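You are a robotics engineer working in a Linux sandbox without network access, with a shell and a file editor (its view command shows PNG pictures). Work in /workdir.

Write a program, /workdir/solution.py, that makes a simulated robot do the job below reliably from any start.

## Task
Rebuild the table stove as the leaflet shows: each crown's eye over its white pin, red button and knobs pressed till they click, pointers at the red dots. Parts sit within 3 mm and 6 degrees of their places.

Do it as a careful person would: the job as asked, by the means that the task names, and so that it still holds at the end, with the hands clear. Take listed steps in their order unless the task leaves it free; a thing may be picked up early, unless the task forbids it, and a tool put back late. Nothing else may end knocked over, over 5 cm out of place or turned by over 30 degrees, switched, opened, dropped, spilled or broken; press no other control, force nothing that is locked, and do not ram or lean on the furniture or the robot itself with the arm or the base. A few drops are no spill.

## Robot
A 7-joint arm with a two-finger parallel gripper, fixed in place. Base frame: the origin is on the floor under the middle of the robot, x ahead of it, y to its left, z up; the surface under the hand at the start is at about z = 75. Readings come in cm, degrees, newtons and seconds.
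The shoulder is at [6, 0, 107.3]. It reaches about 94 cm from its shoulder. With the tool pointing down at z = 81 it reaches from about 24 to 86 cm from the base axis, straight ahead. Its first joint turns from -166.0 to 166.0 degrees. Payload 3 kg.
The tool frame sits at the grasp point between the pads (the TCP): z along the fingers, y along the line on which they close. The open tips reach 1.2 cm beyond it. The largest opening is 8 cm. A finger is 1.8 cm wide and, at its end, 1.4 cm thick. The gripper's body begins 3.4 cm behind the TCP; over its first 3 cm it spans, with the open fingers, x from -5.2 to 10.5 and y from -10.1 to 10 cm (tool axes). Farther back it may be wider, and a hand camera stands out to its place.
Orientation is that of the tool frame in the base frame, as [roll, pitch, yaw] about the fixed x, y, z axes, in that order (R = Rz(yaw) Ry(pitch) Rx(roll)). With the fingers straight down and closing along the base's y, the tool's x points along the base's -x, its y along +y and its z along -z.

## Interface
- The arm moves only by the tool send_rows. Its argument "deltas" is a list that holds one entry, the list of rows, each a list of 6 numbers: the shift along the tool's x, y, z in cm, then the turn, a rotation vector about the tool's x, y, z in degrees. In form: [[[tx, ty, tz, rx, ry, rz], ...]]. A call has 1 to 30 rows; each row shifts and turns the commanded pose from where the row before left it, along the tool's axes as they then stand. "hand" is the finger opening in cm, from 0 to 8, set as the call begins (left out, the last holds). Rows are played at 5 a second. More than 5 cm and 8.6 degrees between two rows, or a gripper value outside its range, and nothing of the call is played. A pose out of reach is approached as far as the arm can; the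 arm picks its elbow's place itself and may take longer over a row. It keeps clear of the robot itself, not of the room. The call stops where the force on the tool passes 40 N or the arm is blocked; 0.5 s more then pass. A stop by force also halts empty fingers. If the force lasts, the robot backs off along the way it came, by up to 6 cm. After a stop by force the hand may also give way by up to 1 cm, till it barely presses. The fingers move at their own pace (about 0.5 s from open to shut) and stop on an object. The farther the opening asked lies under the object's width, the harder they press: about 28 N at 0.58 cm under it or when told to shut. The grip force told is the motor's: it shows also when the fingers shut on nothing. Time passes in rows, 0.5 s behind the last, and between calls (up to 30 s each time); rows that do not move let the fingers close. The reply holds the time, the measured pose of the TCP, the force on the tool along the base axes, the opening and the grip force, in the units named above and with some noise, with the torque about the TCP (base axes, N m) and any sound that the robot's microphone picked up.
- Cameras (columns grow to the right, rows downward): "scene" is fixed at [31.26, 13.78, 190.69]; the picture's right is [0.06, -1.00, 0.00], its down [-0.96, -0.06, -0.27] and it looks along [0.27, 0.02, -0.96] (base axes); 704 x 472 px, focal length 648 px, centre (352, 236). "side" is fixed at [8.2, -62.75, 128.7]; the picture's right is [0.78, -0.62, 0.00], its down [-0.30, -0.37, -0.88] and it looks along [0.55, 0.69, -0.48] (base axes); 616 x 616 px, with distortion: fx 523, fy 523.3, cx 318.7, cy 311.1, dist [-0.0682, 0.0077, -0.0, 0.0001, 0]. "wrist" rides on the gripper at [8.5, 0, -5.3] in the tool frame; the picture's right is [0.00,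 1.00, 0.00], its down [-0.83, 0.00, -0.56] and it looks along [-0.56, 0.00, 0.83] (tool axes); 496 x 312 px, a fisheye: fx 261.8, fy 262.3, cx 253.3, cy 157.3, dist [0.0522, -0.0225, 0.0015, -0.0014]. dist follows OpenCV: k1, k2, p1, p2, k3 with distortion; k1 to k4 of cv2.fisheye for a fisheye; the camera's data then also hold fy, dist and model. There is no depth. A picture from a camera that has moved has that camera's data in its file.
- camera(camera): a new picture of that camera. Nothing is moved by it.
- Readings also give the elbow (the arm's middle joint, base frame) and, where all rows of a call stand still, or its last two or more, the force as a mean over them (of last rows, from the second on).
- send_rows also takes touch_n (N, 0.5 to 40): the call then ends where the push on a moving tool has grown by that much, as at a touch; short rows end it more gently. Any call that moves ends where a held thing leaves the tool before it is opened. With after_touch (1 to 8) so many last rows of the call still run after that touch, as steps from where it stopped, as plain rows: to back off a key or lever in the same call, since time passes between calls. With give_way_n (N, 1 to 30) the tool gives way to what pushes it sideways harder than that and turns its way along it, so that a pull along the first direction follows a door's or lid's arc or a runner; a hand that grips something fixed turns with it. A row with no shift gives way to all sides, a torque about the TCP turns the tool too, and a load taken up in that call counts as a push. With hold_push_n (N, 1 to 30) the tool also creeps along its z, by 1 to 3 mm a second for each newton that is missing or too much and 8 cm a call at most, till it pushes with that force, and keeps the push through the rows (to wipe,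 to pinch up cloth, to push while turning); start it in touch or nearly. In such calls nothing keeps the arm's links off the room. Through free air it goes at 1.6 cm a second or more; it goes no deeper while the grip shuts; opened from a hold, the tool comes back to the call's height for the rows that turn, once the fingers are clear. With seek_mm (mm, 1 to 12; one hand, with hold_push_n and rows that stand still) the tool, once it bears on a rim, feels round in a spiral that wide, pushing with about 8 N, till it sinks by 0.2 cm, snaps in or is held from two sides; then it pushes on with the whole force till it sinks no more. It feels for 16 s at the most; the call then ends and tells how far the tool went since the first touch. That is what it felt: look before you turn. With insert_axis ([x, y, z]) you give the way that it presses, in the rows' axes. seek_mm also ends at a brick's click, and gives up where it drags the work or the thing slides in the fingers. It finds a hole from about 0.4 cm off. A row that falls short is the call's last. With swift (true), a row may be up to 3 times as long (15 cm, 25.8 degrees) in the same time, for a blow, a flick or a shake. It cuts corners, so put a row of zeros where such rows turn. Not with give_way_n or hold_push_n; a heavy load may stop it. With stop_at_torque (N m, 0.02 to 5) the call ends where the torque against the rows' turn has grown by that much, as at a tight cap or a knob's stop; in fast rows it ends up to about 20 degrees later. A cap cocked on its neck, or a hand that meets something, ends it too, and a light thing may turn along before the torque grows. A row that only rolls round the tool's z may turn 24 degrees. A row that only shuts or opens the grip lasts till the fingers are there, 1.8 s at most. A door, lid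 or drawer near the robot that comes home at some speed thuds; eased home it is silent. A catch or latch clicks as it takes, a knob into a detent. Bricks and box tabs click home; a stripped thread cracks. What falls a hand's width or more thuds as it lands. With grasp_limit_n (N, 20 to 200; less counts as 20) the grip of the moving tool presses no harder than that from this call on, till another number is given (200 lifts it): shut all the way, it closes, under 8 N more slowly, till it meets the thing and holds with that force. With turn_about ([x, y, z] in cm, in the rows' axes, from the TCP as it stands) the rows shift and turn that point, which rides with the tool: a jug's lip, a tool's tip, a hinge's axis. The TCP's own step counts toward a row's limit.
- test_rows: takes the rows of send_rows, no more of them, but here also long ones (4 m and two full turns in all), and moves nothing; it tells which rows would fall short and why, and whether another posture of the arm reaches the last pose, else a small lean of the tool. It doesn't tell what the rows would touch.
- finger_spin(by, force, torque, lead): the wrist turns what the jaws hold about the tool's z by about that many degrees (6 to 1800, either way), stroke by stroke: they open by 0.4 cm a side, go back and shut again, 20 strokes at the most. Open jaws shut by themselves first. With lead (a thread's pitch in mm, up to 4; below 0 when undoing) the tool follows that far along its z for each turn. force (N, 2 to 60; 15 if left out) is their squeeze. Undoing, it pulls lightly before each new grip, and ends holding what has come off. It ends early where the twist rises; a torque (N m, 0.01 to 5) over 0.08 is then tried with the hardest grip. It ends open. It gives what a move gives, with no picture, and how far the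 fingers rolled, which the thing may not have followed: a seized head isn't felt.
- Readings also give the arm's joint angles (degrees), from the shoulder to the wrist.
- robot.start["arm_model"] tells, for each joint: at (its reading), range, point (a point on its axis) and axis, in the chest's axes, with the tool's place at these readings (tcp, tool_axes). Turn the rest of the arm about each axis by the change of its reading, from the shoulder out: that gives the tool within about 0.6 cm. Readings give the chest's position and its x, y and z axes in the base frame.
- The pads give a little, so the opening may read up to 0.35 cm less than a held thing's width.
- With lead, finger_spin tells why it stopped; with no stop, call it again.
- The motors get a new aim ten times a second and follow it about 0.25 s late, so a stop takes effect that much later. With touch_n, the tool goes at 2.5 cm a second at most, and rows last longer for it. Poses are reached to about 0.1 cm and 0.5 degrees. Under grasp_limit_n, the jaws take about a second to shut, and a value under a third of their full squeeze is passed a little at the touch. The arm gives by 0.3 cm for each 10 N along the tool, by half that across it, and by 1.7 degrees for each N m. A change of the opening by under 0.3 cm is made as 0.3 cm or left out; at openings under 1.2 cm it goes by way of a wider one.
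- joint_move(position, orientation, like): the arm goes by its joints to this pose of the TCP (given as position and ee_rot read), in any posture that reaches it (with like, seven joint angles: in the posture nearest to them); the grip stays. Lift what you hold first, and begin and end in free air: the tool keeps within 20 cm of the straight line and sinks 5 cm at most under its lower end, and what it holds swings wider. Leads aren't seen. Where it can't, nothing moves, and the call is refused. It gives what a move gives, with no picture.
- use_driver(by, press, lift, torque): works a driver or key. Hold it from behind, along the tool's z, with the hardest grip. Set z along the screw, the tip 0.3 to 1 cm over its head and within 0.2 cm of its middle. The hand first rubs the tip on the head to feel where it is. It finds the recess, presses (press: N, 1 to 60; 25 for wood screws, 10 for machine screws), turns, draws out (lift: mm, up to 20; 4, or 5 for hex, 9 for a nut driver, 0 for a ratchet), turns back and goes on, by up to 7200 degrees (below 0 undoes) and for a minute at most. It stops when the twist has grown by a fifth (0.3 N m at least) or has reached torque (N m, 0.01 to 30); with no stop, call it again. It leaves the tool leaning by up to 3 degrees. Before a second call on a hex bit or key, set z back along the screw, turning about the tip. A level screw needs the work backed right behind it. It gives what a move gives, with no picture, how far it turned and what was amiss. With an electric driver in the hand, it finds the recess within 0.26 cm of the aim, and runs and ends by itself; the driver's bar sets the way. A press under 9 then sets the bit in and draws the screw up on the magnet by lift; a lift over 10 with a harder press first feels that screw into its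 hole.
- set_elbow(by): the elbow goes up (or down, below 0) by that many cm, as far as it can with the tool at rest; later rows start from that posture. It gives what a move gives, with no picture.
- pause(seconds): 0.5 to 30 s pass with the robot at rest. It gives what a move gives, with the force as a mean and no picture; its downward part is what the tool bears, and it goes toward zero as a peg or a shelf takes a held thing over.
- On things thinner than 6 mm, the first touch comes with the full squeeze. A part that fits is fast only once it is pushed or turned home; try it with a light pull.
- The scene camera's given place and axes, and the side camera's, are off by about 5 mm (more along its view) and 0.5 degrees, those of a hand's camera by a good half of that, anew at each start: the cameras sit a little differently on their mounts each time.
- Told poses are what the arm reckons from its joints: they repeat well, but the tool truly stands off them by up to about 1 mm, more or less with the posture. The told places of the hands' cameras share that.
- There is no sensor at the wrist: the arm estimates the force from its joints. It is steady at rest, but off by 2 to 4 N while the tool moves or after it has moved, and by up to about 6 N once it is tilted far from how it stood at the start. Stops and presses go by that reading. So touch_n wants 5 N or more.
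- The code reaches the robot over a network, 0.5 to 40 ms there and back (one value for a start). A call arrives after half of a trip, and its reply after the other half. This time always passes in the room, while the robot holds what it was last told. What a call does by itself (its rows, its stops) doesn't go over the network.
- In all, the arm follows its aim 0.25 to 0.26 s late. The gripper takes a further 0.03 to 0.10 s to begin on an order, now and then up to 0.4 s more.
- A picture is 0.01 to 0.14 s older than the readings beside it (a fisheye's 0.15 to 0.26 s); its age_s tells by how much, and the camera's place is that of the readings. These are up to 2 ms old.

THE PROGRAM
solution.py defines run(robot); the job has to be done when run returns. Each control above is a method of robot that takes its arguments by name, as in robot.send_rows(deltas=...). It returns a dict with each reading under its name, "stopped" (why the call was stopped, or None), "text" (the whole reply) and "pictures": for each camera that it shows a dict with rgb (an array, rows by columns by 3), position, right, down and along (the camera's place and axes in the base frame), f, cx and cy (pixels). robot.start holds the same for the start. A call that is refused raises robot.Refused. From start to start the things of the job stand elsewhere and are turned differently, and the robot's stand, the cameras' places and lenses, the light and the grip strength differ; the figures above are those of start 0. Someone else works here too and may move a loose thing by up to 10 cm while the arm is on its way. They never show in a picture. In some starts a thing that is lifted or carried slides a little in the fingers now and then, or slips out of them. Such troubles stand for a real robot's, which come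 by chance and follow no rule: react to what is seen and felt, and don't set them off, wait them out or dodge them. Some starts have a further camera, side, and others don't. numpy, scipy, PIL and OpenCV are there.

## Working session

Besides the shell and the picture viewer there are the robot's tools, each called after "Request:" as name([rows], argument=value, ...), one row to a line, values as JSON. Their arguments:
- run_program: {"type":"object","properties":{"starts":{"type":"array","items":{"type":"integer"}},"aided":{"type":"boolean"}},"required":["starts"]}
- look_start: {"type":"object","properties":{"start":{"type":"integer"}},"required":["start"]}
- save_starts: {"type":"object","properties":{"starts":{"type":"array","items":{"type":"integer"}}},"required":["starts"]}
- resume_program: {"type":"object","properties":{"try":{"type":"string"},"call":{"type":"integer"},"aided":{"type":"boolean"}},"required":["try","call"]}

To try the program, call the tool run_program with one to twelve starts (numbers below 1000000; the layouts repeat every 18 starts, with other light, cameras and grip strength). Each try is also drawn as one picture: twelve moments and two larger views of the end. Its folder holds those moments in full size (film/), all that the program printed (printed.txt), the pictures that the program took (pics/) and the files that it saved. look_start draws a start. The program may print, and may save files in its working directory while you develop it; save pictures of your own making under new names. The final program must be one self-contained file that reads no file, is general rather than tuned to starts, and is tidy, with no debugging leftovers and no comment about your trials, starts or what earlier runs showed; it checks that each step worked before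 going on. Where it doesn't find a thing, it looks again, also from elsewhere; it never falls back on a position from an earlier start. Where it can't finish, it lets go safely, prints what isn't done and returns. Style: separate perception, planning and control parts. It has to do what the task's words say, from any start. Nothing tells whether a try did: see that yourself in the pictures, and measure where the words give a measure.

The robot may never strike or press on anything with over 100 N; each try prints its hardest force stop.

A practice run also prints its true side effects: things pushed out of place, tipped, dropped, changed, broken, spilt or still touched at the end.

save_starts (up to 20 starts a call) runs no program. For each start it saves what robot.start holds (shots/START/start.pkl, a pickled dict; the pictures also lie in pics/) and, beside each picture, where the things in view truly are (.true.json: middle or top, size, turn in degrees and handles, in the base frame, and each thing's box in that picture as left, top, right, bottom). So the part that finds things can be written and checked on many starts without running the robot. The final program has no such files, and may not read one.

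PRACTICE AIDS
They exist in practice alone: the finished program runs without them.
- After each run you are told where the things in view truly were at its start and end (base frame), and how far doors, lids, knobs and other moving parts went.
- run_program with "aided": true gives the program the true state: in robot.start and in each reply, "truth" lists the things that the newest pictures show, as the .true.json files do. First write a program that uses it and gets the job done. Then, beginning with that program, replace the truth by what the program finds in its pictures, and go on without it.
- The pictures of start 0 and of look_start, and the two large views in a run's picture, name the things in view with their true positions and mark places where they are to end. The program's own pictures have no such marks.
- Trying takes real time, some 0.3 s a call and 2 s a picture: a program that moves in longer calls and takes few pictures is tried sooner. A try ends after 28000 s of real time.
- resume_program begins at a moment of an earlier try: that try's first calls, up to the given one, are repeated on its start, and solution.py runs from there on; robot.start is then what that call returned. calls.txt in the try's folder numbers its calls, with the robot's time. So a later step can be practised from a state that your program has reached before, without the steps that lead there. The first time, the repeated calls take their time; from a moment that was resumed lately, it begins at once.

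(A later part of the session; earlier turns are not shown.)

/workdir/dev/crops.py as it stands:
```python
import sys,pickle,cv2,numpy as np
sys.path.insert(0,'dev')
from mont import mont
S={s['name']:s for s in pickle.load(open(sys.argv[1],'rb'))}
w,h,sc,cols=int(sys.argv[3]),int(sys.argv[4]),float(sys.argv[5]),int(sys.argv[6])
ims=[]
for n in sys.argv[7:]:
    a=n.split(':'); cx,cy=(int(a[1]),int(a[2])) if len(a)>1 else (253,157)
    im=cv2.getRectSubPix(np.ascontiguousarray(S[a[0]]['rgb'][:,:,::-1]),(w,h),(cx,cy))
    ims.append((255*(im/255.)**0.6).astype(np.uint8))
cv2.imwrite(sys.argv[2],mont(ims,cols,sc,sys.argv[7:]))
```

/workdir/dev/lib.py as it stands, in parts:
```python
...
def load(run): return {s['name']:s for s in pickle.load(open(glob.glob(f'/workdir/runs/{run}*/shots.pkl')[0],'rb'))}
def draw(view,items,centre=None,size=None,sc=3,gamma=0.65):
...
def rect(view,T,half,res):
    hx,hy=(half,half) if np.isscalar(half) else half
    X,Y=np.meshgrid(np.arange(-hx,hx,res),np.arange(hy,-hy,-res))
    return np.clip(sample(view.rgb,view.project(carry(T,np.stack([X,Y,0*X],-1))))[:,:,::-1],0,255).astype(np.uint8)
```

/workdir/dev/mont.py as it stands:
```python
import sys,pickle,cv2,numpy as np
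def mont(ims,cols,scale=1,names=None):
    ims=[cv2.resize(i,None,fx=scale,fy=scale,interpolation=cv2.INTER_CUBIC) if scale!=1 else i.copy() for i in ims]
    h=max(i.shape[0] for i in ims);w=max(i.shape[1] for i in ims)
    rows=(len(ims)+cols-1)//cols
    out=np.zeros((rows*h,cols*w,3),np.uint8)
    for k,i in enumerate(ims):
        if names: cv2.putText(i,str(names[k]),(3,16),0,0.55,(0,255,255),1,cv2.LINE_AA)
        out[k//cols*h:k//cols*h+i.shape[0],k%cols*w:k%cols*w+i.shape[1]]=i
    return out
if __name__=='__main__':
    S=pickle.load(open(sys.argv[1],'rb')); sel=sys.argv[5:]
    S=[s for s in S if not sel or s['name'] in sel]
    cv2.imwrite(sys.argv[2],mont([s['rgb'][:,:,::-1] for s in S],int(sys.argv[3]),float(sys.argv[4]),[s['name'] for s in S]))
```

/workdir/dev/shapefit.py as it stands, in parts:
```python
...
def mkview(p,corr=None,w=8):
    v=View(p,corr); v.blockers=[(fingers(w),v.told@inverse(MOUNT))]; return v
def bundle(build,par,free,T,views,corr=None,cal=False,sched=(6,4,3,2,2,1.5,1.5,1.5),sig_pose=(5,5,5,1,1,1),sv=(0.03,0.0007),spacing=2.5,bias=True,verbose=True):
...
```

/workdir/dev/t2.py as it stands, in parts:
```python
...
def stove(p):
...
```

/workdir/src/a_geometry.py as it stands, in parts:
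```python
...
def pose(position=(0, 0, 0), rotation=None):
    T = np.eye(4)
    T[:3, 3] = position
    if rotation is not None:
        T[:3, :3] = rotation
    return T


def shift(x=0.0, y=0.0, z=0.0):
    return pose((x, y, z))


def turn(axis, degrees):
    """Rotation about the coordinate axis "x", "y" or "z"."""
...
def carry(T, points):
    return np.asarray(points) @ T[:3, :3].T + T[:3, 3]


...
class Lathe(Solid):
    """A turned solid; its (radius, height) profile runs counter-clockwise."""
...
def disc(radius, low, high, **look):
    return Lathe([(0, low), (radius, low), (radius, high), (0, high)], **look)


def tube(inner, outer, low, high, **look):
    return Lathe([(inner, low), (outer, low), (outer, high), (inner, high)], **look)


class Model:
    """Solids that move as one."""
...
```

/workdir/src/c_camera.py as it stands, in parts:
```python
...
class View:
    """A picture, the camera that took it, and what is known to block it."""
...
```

Request:
run_program(starts=[13], aided=true)

```text
start 13: the program ran to its end; ended at 235 s after 231 calls; force stops 2, the hardest at 40 N; side effects: stove lid small on the floor; picture: runs/006_start13/film.png
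truly, at the start (base frame, cm): cream table stove middle [62.7, 21.0, 80.0], turned -90.0 degrees; steel drip ring middle [56.5, 56.0, 76.9], turned -90.0 degrees; large brass crown middle [77.4, 44.4, 77.2], turned -115.0 degrees; large black burner lid middle [68.2, 44.6, 76.9], turned -90.0 degrees; round pan support middle [73.5, 56.2, 78.5], turned -100.0 degrees; steel drip ring middle [49.3, -15.8, 76.9], turned 135.0 degrees; small brass crown middle [77.4, -2.4, 77.2], turned -65.0 degrees; small black burner lid middle [68.2, -2.6, 76.9], turned -90.0 degrees; round pan support middle [73.5, -14.2, 78.5], turned -80.0 degrees; black stove knob middle [60.5, 44.6, 77.4], turned -60.0 degrees; black stove knob middle [60.9, -10.5, 77.4], turned 104.0 degrees; red spark button middle [46.4, -4.1, 75.9], turned 68.0 degrees; grey stove board middle [65.7, 21.0, 75.6], turned -90.0 degrees
truly, at the end (base frame, cm): cream table stove middle [62.7, 21.0, 80.0], turned -90.0 degrees; steel drip ring middle [56.5, 56.0, 76.9], turned -90.0 degrees; large brass crown middle [77.4, 44.4, 77.2], turned -115.0 degrees; large black burner lid middle [68.2, 44.6, 76.9], turned -90.0 degrees; round pan support middle [73.5, 56.2, 78.5], turned -100.0 degrees; steel drip ring middle [49.3, -15.8, 76.9], turned 135.0 degrees; small brass crown middle [65.6, 12.2, 83.2], turned -90.0 degrees; round pan support middle [65.1, 12.2, 84.0], turned -89.0 degrees; black stove knob middle [60.5, 44.6, 77.4], turned -60.0 degrees; black stove knob middle [53.4, 12.2, 83.0], turned -90.0 degrees; red spark button middle [53.4, 21.0, 82.6], turned 67.0 degrees; grey stove board middle [65.7, 21.0, 75.6], turned -90.0 degrees; table stove leaflet middle [93.5, 21.0, 88.3], turned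 -90.0 degrees
 [0.11 0.03 0.05] [ 1.7  0.2 13. ] {'heard': 'snap', 'stops so far': '2, the hardest at 40 N'}
    [0.12 0.03 0.05] [-0.8  0.1 18.3] {'stops so far': '2, the hardest at 40 N'}
    [0.12 0.03 0.05] [-2.8 -0.4 24. ] {'stops so far': '2, the hardest at 40 N'}
    [0.12 0.03 0.05] [-3.4 -0.9 26.8] {'stops so far': '2, the hardest at 40 N'}
    [0.12 0.03 0.05] [-4.9 -1.8 31.8] {'stops so far': '2, the hardest at 40 N'}
([53.4, 12.2, 83.0], -90.0, 0, [81.7, 84.2])
after ([53.4, 12.2, 83.0], -90.0, 0, [81.7, 84.2])
===== button
closed 1.68 37.8 [-0.9, -0.3, -2.1]
([46.5, -4.1, 80.9], 68.0, 0, [80.0, 81.8]) 1.68 [-0.3, -0.7, -0.2]
go [ 31.99 -70.08 129.03] err [0.04 0.08 0.05] [-0.22 -0.02  0.22] None [1.4, 0.1, -1.4] 1.68 38.2 {'stops so far': '2, the hardest at 40 N'}
([53.4, 21.0, 84.2], 68.0, 0, [83.3, 85.2]) [0.04 0.07 1.6 ]
    [0.01 0.07 1.48] [ 0.2 -0.1 -0.6] {'stops so far': '2, the hardest at 40 N'}
    [0.01 0.08 1.34] [ 0.  -0.5  0.4] {'stops so far': '2, the hardest at 40 N'}
    [0.04 0.05 1.12] [ 0.8 -0.9  1.6] {'stops so far': '2, the hardest at 40 N'}
    [0.04 0.04 1.02] [ 1.5 -1.1  1.2] {'stops so far': '2, the hardest at 40 N'}
    [0.04 0.05 0.87] [ 1.2 -1.1  0.8] {'stops so far': '2, the hardest at 40 N'}
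    [0.01 0.06 0.74] [ 1.  -0.8  0.9] {'stops so far': '2, the hardest at 40 N'}
    [-0.01  0.06  0.6 ] [ 0.9 -1.   0.7] {'stops so far': '2, the hardest at 40 N'}
    [0.01 0.04 0.39] [ 1.3 -0.7  1.1] {'stops so far': '2, the hardest at 40 N'}
    [0.01 0.03 0.29] [1.1 0.  0.9] {'stops so far': '2, the hardest at 40 N'}
    [0.02 0.06 0.07] [0.5 0.4 1.1] {'stops so far': '2, the hardest at 40 N'}
    [0.02 0.06 0.04] [0.1 0.5 3.5] {'stops so far': '2, the hardest at 40 N'}
    [0.02 0.06 0.03] [-0.4  0.6  6.1] {'stops so far': '2, the hardest at 40 N'}
    [-0.04  0.04 -0.05] [-3.  -0.3  9.8] {'heard': 'snap', 'stops so far': '2, the hardest at 40 N'}
    [-0.05  0.04 -0.05] [-2.9  0.2 12.2] {'stops so far': '2, the hardest at 40 N'}
    [-0.04  0.04 -0.05] [-4.4  0.2 17. ] {'stops so far': '2, the hardest at 40 N'}
    [-0.04  0.04 -0.05] [-4.7  0.1 19.3] {'stops so far': '2, the hardest at 40 N'}
    [-0.04  0.04 -0.06] [-6.4 -0.1 24.5] {'stops so far': '2, the hardest at 40 N'}
    [-0.04  0.03 -0.06] [-7.2 -0.2 27. ] {'stops so far': '2, the hardest at 40 N'}
    [-0.03  0.03 -0.06] [-7.9 -0.1 31.7] {'stops so far': '2, the hardest at 40 N'}
([53.4, 21.0, 82.6], 67.0, 0, [81.7, 83.5])
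after ([53.4, 21.0, 82.6], 67.0, 0, [81.7, 83.5])
```

```bash
cd /workdir; sed "s/{'stops so far': '[^}]*}//; s/'stops so far': '[^']*'//" runs/006_start13/printed.txt | cut -c1-200 | awk '/===== button/{exit} {print}' | awk '!/^    /{print;next} {split($0,a,"] "); n=split(a[2],b," "); v=b[n]+0; if (v>2.5||/heard|stop/) print}'; python3 dev/crops.py runs/006_start13/shots.pkl v/b.png 200 200 2 4 crown_s0:308:300 lid_s0:308:300 knob_s0:308:300 button_s0:308:300 crown_s1:308:300 lid_s1:308:300 knob_s1:308:300 button_s1:308:300;  python3 dev/mont.py runs/006_start13/shots.pkl v/a.png 3 1 crown_up crown_hov crown_out lid_up support_up support_hov support_out knob_up knob_hov knob_out button_hov button_out
```

```text
===== crown
closed 4.12 38.3 [-0.4, -1.0, -1.1]
([77.4, -2.4, 82.2], -65.0, 0, [81.2, 83.3]) 4.12 [-0.8, -0.1, -3.0]
go [ 31.99 -70.08 129.03] err [0.02 0.05 0.05] [-0.39  0.11  0.04] None [0.9, 0.7, -1.9] 4.12 37.9 {}
([65.6, 12.2, 84.9], -90.0, 0, [83.9, 86.0]) [-0.    0.05  1.6 ]
    [0.04 0.05 0.37] [0.4 0.  2.6] 
    [0.04 0.05 0.23] [-0.1  0.2  2.8] 
    [-0.    0.05 -0.07] [0.5 0.2 2.8] 
    [-0.    0.05 -0.07] [0.2 0.3 5.6] 
    [-0.    0.05 -0.07] [-1.3 -0.1  9.4] 
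    [ 0.01  0.05 -0.07] [-2.5 -0.3 11.7] 
    [ 0.05  0.06 -0.08] [-3.4 -0.6 15.1] 
([65.7, 12.2, 83.2], -90.0, 0, [82.2, 84.3])
after ([65.7, 12.2, 83.2], -90.0, 0, [82.2, 84.3])
===== lid
closed 4.0 37.5 [-1.6, 2.3, 9.5]
([68.0, -2.7, 80.9], -90.0, 2, [80.1, 81.8]) 4.0 [-1.2, -1.4, -3.5]
go [ 31.99 -70.08 129.03] err [ 0.11 -0.01  0.  ] [ 27.71 -10.68   0.14] stopped in row 2: the held thing left the tool; the commanded pose is now the measured one [0.6, -0.5, -1.5] 0.0 26.9 {'heard':
([19.6, -76.5, 0.7], 132.0, 180, [0.0, 1.5]) [-0.04  0.07  1.56]
    [-0.04  0.05  0.  ] [0.6 0.  3.7] 
    [-0.04  0.05  0.  ] [-0.6 -0.5  6.4] 
    [-0.04  0.05  0.  ] [-1.7 -0.5  8.5] 
    [-0.04  0.05 -0.01] [-3.4 -1.1 12.4] 
([19.6, -76.5, 0.7], 132.0, 180, [0.0, 1.5])
after ([19.6, -76.5, 0.7], 132.0, 180, [0.0, 1.5])
===== support
closed 0.48 38.3 [-1.2, -1.1, 1.1]
([73.4, -14.4, 83.5], -79.0, 1, [81.0, 85.9]) 0.52 [-0.1, -1.5, -2.6]
([65.0, 12.2, 85.5], -89.0, 1, [83.0, 88.1]) [0.04 0.05 1.56]
    [ 0.07  0.02 -0.11] [-1.3  0.8  6.2] 
    [ 0.07 -0.   -0.12] [0.6 0.9 8.9] 
    [ 0.07  0.03 -0.13] [-3.7  0.1 12. ] 
    [ 0.08  0.01 -0.16] [-4.3 -0.4 13.7] 
([65.1, 12.1, 84.2], -89.0, 2, [81.6, 86.8])
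after ([65.1, 12.2, 84.0], -89.0, 0, [81.7, 86.4])
===== knob
closed 1.24 38.2 [-0.7, 0.1, 3.8]
([61.0, -10.5, 82.2], 104.0, 1, [80.9, 83.5]) 1.2 [-0.3, -0.4, -1.5]
go [ 31.99 -70.08 129.03] err [-0.06  0.01  0.09] [-0.22 -0.02  0.02] None [1.5, -0.4, -0.6] 1.2 33.3 
([53.3, 12.2, 84.9], -90.0, 1, [83.6, 86.2]) [0.02 0.03 2.01]
    [0.07 0.05 1.31] [2.  0.6 4.6] 
    [0.09 0.02 0.31] [ 4.9 -0.2  3.1] 
    [0.07 0.05 0.16] [4.2 1.1 4.9] 
    [0.07 0.05 0.15] [ 2.2  0.2 10.5] 
    [0.08 0.05 0.15] [ 1.6  0.1 13.1] 
    [0.11 0.03 0.05] [ 1.7  0.2 13. ] {'heard': 'snap', }
    [0.12 0.03 0.05] [-0.8  0.1 18.3] 
    [0.12 0.03 0.05] [-2.8 -0.4 24. ] 
    [0.12 0.03 0.05] [-3.4 -0.9 26.8] 
    [0.12 0.03 0.05] [-4.9 -1.8 31.8] 
([53.4, 12.2, 83.0], -90.0, 0, [81.7, 84.2])
after ([53.4, 12.2, 83.0], -90.0, 0, [81.7, 84.2])
```

View /workdir/v/b.png

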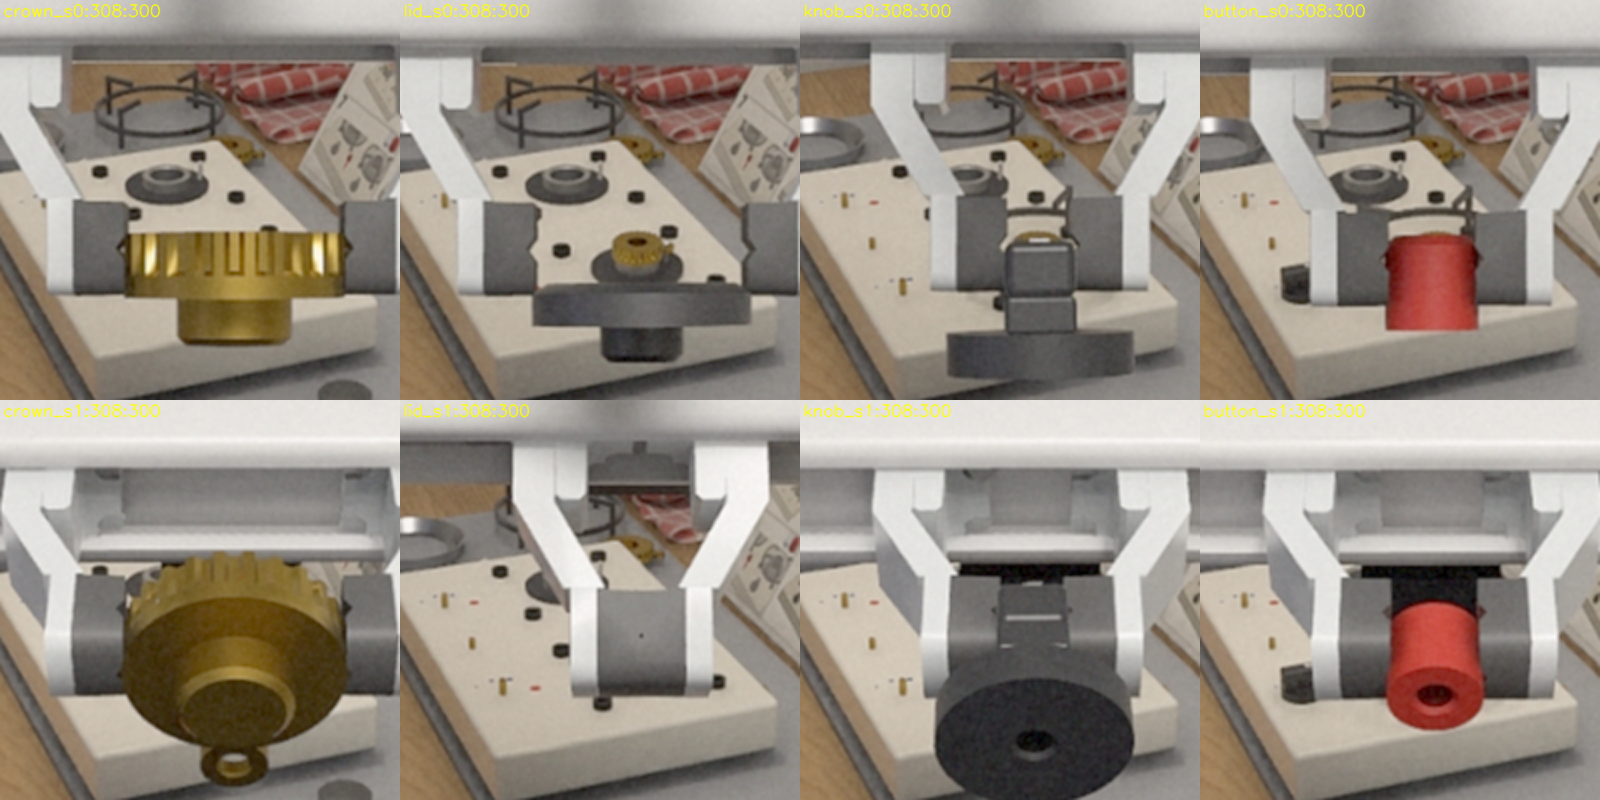

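View /workdir/v/a.png

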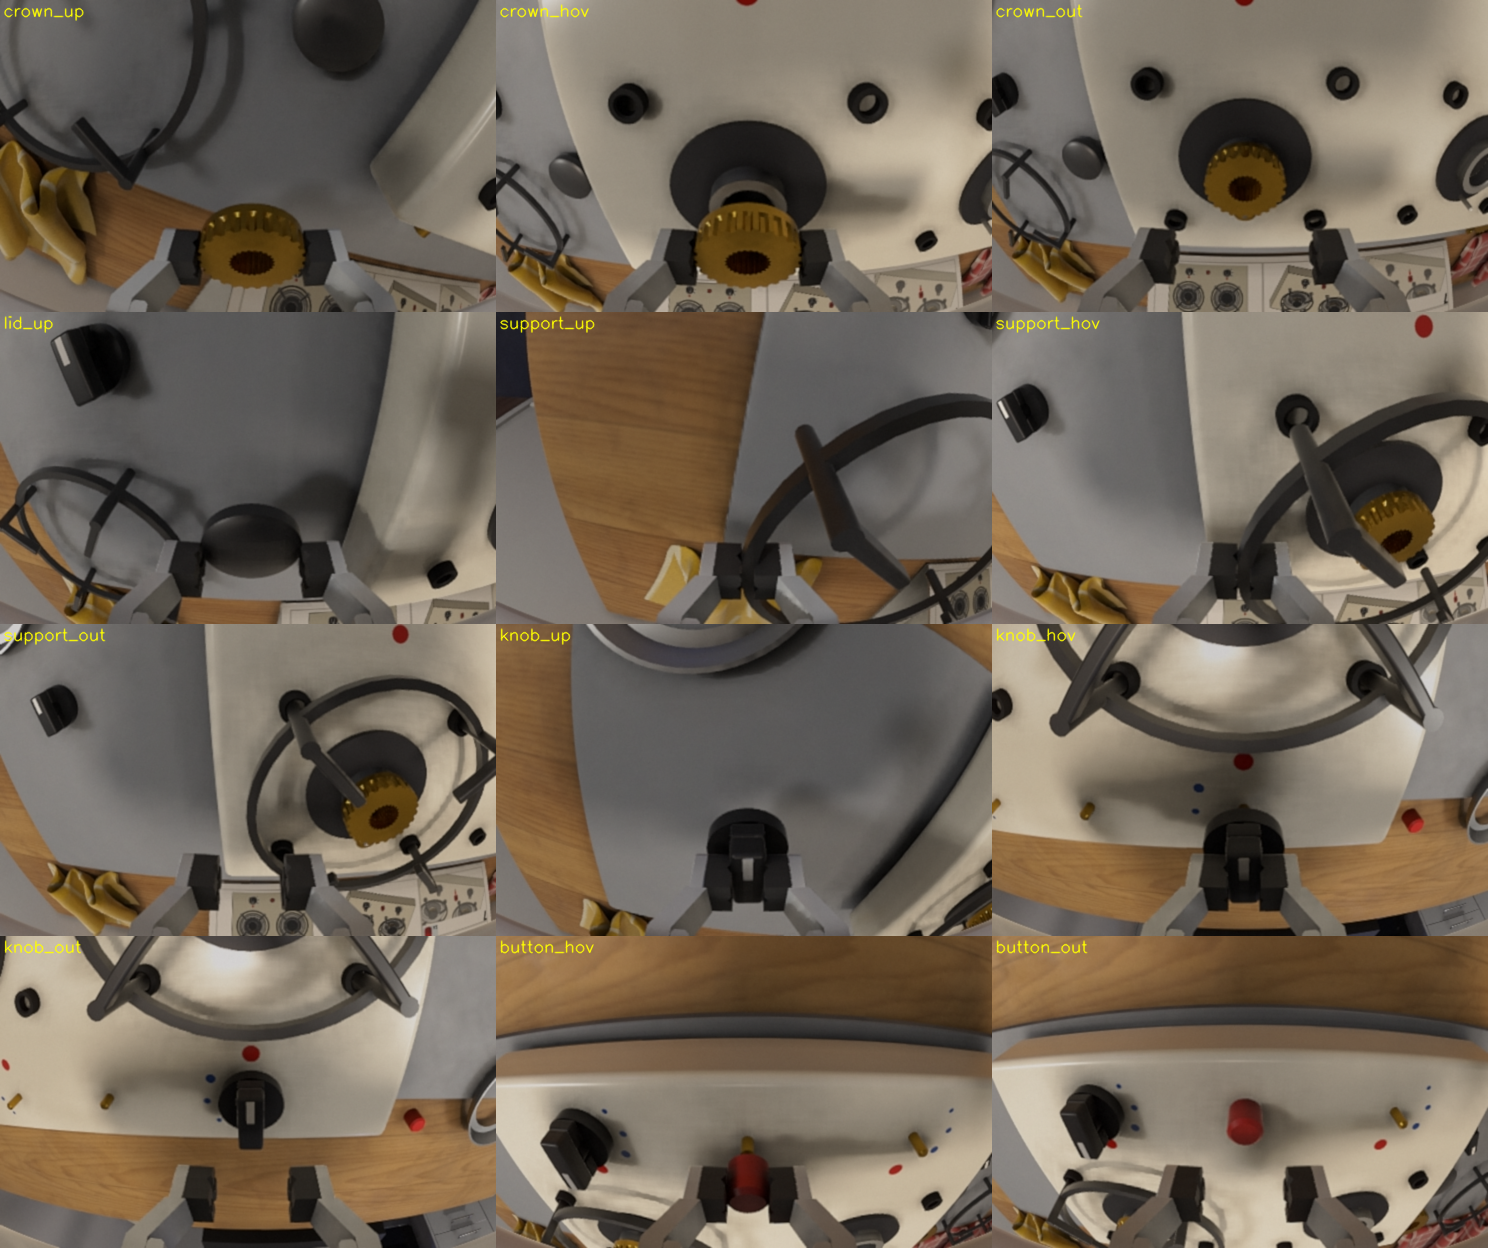

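```bash
cd /workdir; export OMP_NUM_THREADS=1 OPENBLAS_NUM_THREADS=1; grep -ho '{"name": "grey stove board[^}]*}' shots/1/pics/*.true.json | head -1; grep -ho '{"name": "[^"]*\(leaflet\|napkin\)[^}]*}' shots/*/pics/*.true.json | head -3; cat > dev/t5.py <<'EOF'
exec(open('/workdir/dev/shapefit.py').read())
def st(i): return pickle.load(open(f'/workdir/shots/{i}/start.pkl','rb'))
v=View(st(6)['pictures']['scene']); T=shift(65.7,11,75)@turn('z',-90)
im=rect(v,T,(80,50),0.125)
for x in range(-80,81,10): cv2.line(im,(int((x+80)*8),0),(int((x+80)*8),800),(0,200,0) if x else (255,0,0),1)
for y in range(-50,51,10): cv2.line(im,(0,int((50-y)*8)),(1280,int((50-y)*8)),(0,200,0) if y else (255,0,0),1)
S=load('004')
def hand(w):
    o=[Box((-2.3,-10.1,-5.5),(2.3,10.1,-3.4)),Box((-3.1,-10.3,-10.3),(3.1,10.1,-5.5)),Box((-5.2,-2.5,-9.5),(-2.8,2.5,-5.5)),
       Box((-1.5,-1.5,-1.5),(1.5,1.5,1.5),shift(8.6,0,-5.45)@turn('y',-34.3)),Box((-.6,-.6,0),(.6,.6,7),shift(8.6,0,-5.45)@turn('y',-130)),disc(5,-30,-10.3)]
    for s in (-1,1): o+=[Box((-.9,s*w/2,-.6),(.9,s*(w/2+1.4),1.2)),Box((-1.05,s*(w/2+.8),-3.4),(1.05,s*(w/2+2.65),-.6))]
    return Model(o)
ims=[]
for n,w in(('hand-90_8',8),('hand0_8',8),('hand90_0',0)):
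    p=S[n]; Tt=pose(p['tcp'],Rotation.from_euler('xyz',p['ee_rot'],degrees=True).as_matrix())
    ims.append(draw(View(p),[(hand(w),Tt)],carry(Tt,(0,0,-7)),426,1))
cv2.imwrite('v/a.png',np.vstack([im[:800,:1278],np.hstack(ims)]))
EOF
python3 dev/t5.py
```

```text
{"name": "grey stove board", "centre": [65.7, 21.0, 75.6], "size": [86.0, 33.0, 1.2], "yaw": -90.0, "tilt": 0, "foot_top_z": [75.0, 76.2], "box": [95, 135, 584, 337]}
```

View /workdir/v/a.png

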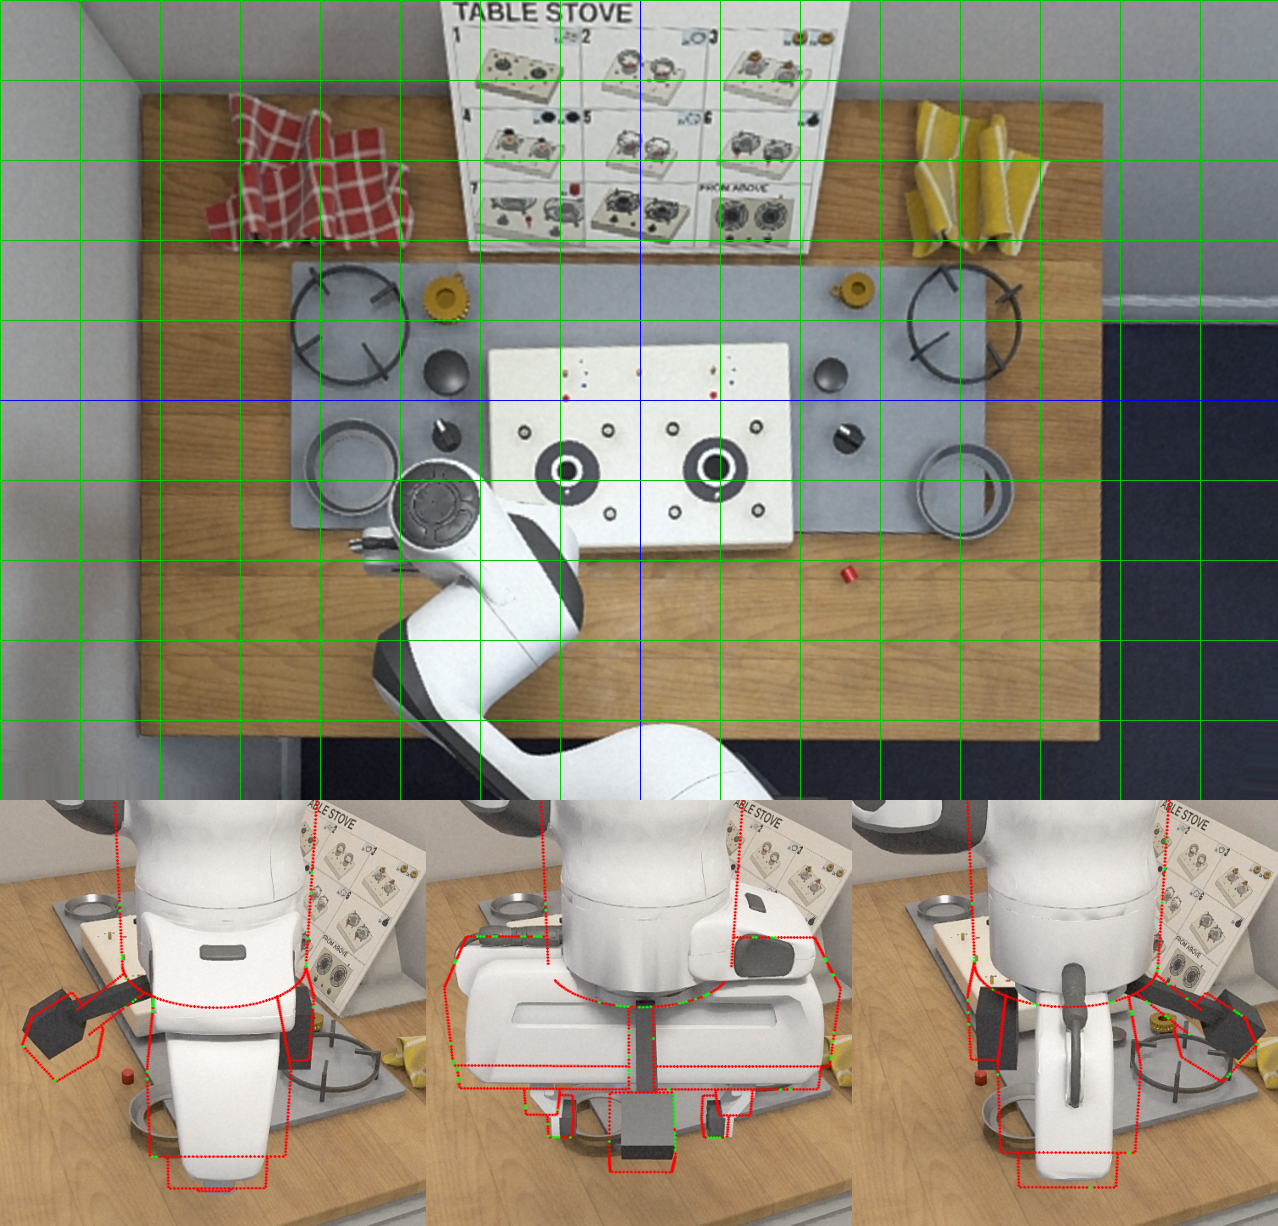

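```bash
cd /workdir; export OMP_NUM_THREADS=1 OPENBLAS_NUM_THREADS=1; cat > dev/t6.py <<'EOF'
exec(open('/workdir/dev/shapefit.py').read())
S=load('004'); S6=load('006'); S5=load('005'); _,_,corr=pickle.load(open('dev/stove.pkl','rb'))
G=lambda p:type('P',(),p)
def ring(p):
    g=G(p); return Model([Lathe([(g.ri,0),(5.2,0),(g.ro,g.h),(g.rl,g.h2),(g.rb,g.tb),(g.ri,g.tb)],creases=(2,3,4,5))])
def support(p):
    g=G(p); o=[tube(g.ri,g.ro,g.z0,g.z1,tone=-1)]
    for a in (45,135,225,315):
        F=turn('z',a); o+=[disc(g.pr,0,g.h,frame=F@shift(g.r),tone=-1),disc(g.aw,g.ai,7,frame=F@shift(z=g.az)@turn('y',90),tone=-1)]
    return Model(o)
def crown(p):
    g=G(p); return Model([Lathe([(0,0),(g.sr,0),(g.sr,.9),(g.r,.9),(g.r,1.3),(g.rt,2.1),(g.ri,2.1),(g.ri,1.3),(0,1.3)],creases=(6,)),tube(g.ei,g.eo,g.e0,g.e1,frame=shift(0,g.ey))])
def lid(p):
    g=G(p); return Model([Lathe([(0,0),(.77,0),(.77,g.z0),(g.r,g.z0),(g.r,g.z1),(g.r-.5,1.48),(0,1.5)],tone=-1)])
def knob(p):
    g=G(p); return Model([disc(g.r,0,g.z0,tone=-1),Box((-g.w0,-g.l0,g.z0),(g.w0,g.l0,1.5),tone=-1,trust=.3),Box((-g.w,-g.l,1.5),(g.w,g.l,g.h),tone=-1),Box((-g.pw,g.p0,g.ph-.02),(g.pw,g.p1,g.ph),tone=1)])
def button(p):
    g=G(p); return Model([Lathe([(0,0),(g.r,0),(g.r,g.z1),(g.rt,1.8),(0,1.8)],creases=(2,))])
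jobs=[('ri',ring,dict(ri=4.1,rb=5,rl=5.78,ro=6.02,h=1.4,h2=1.4,tb=.1),(49.3,-15.8,76.2,0),[]),
('su',support,dict(ri=6.75,ro=7.25,z0=1.7,z1=2.3,pr=.33,r=7,h=4.6,ai=3.7,aw=.3,az=4.3),(73.5,-14.2,76.2,-80),[]),
('cr',crown,dict(sr=1.07,r=2.1,rt=2.05,ri=.85,ei=.33,eo=.65,e0=.9,e1=1.2,ey=2.6),(76.9,-2.6,76.2,-65),['sr']),
('LC',crown,dict(sr=1.47,r=2.8,rt=2.75,ri=1.25,ei=.33,eo=.65,e0=.9,e1=1.2,ey=3.3),(77.4-.5,44.4+.2,76.2,-115),['sr']),
('li',lid,dict(z0=.7,r=2.1,z1=1.3),(68.2,-2.6,76.2,0),[]),
('kn',knob,dict(r=1.8,z0=.8,w=.58,l=1.6,w0=.62,l0=1.6,h=2.45,ph=2.53,pw=.18,p0=.3,p1=1.55),(60.9,-10.5,76.2,104),[]),
('bu',button,dict(r=.9,z1=1.6,rt=.7),(46.4,-4.1,75,0),['rt'])]
ims=[];res={}
for pre,b,par,t,fix in jobs:
    V=[mkview(S[n],corr) for n in S if n.startswith(pre)]; T=shift(t[0]-.05,t[1],t[2]-.06)@turn('z',t[3]); print('---',pre)
    sp=(1,1,.01,.001,.001,.1)
    par,T,_,_=bundle(b,par,[],T,V,corr,sched=(3,2),sig_pose=sp,bias=False,verbose=False)
    par,T,_,_=bundle(b,par,[k for k in par if k not in fix],T,V,corr,sched=(2.5,2,2,2,1.5,1.5),sig_pose=sp,bias=False,spacing=1.5)
    sz={'ri':220,'su':220}.get(pre,110)
    ims+=[draw(v,[(b(par),T)],carry(T,(0,0,1.3)),sz,380/sz) for v in V[:2]]
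cv2.imwrite('v/a.png',mont(ims[:12],4))
EOF
time python3 dev/t6.py
```

```text
--- ri
pose [ 49.253 -15.832  76.146] yaw 0.54 lean 0.13 bias 0.0
ri=4.065(4) rb=4.926(5) rl=5.711(6) ro=5.965(6) h=1.555(5) h2=1.541(6) tb=0.248(5)
0.92/0.27 0.87/0.25 0.76/0.30 0.88/0.23
view dev rms [0.003 0.005 0.007] [0.023 0.015 0.011]
--- su
pose [ 73.458 -14.236  76.193] yaw -80.04 lean 0.07 bias 0.0
ri=6.761(6) ro=7.262(7) z0=1.718(11) z1=2.352(11) pr=0.336(2) r=7.035(6) h=4.645(12) ai=3.667(6) aw=0.344(2) az=4.294(10)
0.78/0.27 0.82/0.26 0.84/0.26 0.74/0.25
view dev rms [0.006 0.002 0.009] [0.01  0.005 0.005]
--- cr
pose [76.859 -2.648 76.164] yaw -64.84 lean 0.02 bias 0.0
r=2.106(4) rt=2.078(4) ri=0.862(3) ei=0.353(7) eo=0.672(6) e0=0.843(22) e1=1.321(12) ey=2.624(7)
0.82/0.39 0.84/0.37 0.78/0.35 0.67/0.32
view dev rms [0.007 0.004 0.019] [0.004 0.002 0.006]
--- LC
pose [76.893 44.604 76.147] yaw -115.43 lean 0.02 bias 0.0
r=2.798(6) rt=2.769(7) ri=1.250(4) ei=0.317(17) eo=0.660(15) e0=0.878(26) e1=1.316(24) ey=3.322(14)
0.77/0.34 0.77/0.35 0.64/0.35
view dev rms [0.015 0.014 0.017] [0.008 0.006 0.004]
--- li
pose [68.155 -2.663 76.146] yaw -0.09 lean 0.01 bias 0.0
z0=0.782(44) r=2.084(9) z1=1.412(43)
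0.62/0.28 0.98/0.26
view dev rms [0.    0.02  0.038] [0.011 0.002 0.002]
--- kn
pose [ 60.864 -10.518  76.179] yaw 103.69 lean 0.04 bias 0.0
r=1.808(4) z0=0.830(14) w=0.552(3) l=1.676(4) w0=0.586(16) l0=1.717(10) h=2.500(10) ph=2.556(9) pw=0.179(3) p0=0.302(9) p1=1.551(9)
0.62/0.39 0.76/0.28 0.63/0.40 0.76/0.26
view dev rms [0.006 0.013 0.025] [0.006 0.006 0.009]
--- bu
pose [46.36  -4.124 74.943] yaw -0.03 lean 0.02 bias 0.0
r=0.891(3) z1=1.627(12)
0.94/0.27 0.89/0.31 0.89/0.31
view dev rms [0.003 0.006 0.004] [0.004 0.002 0.002]
real	0m3.751s
user	0m3.353s
sys	0m0.238s
```

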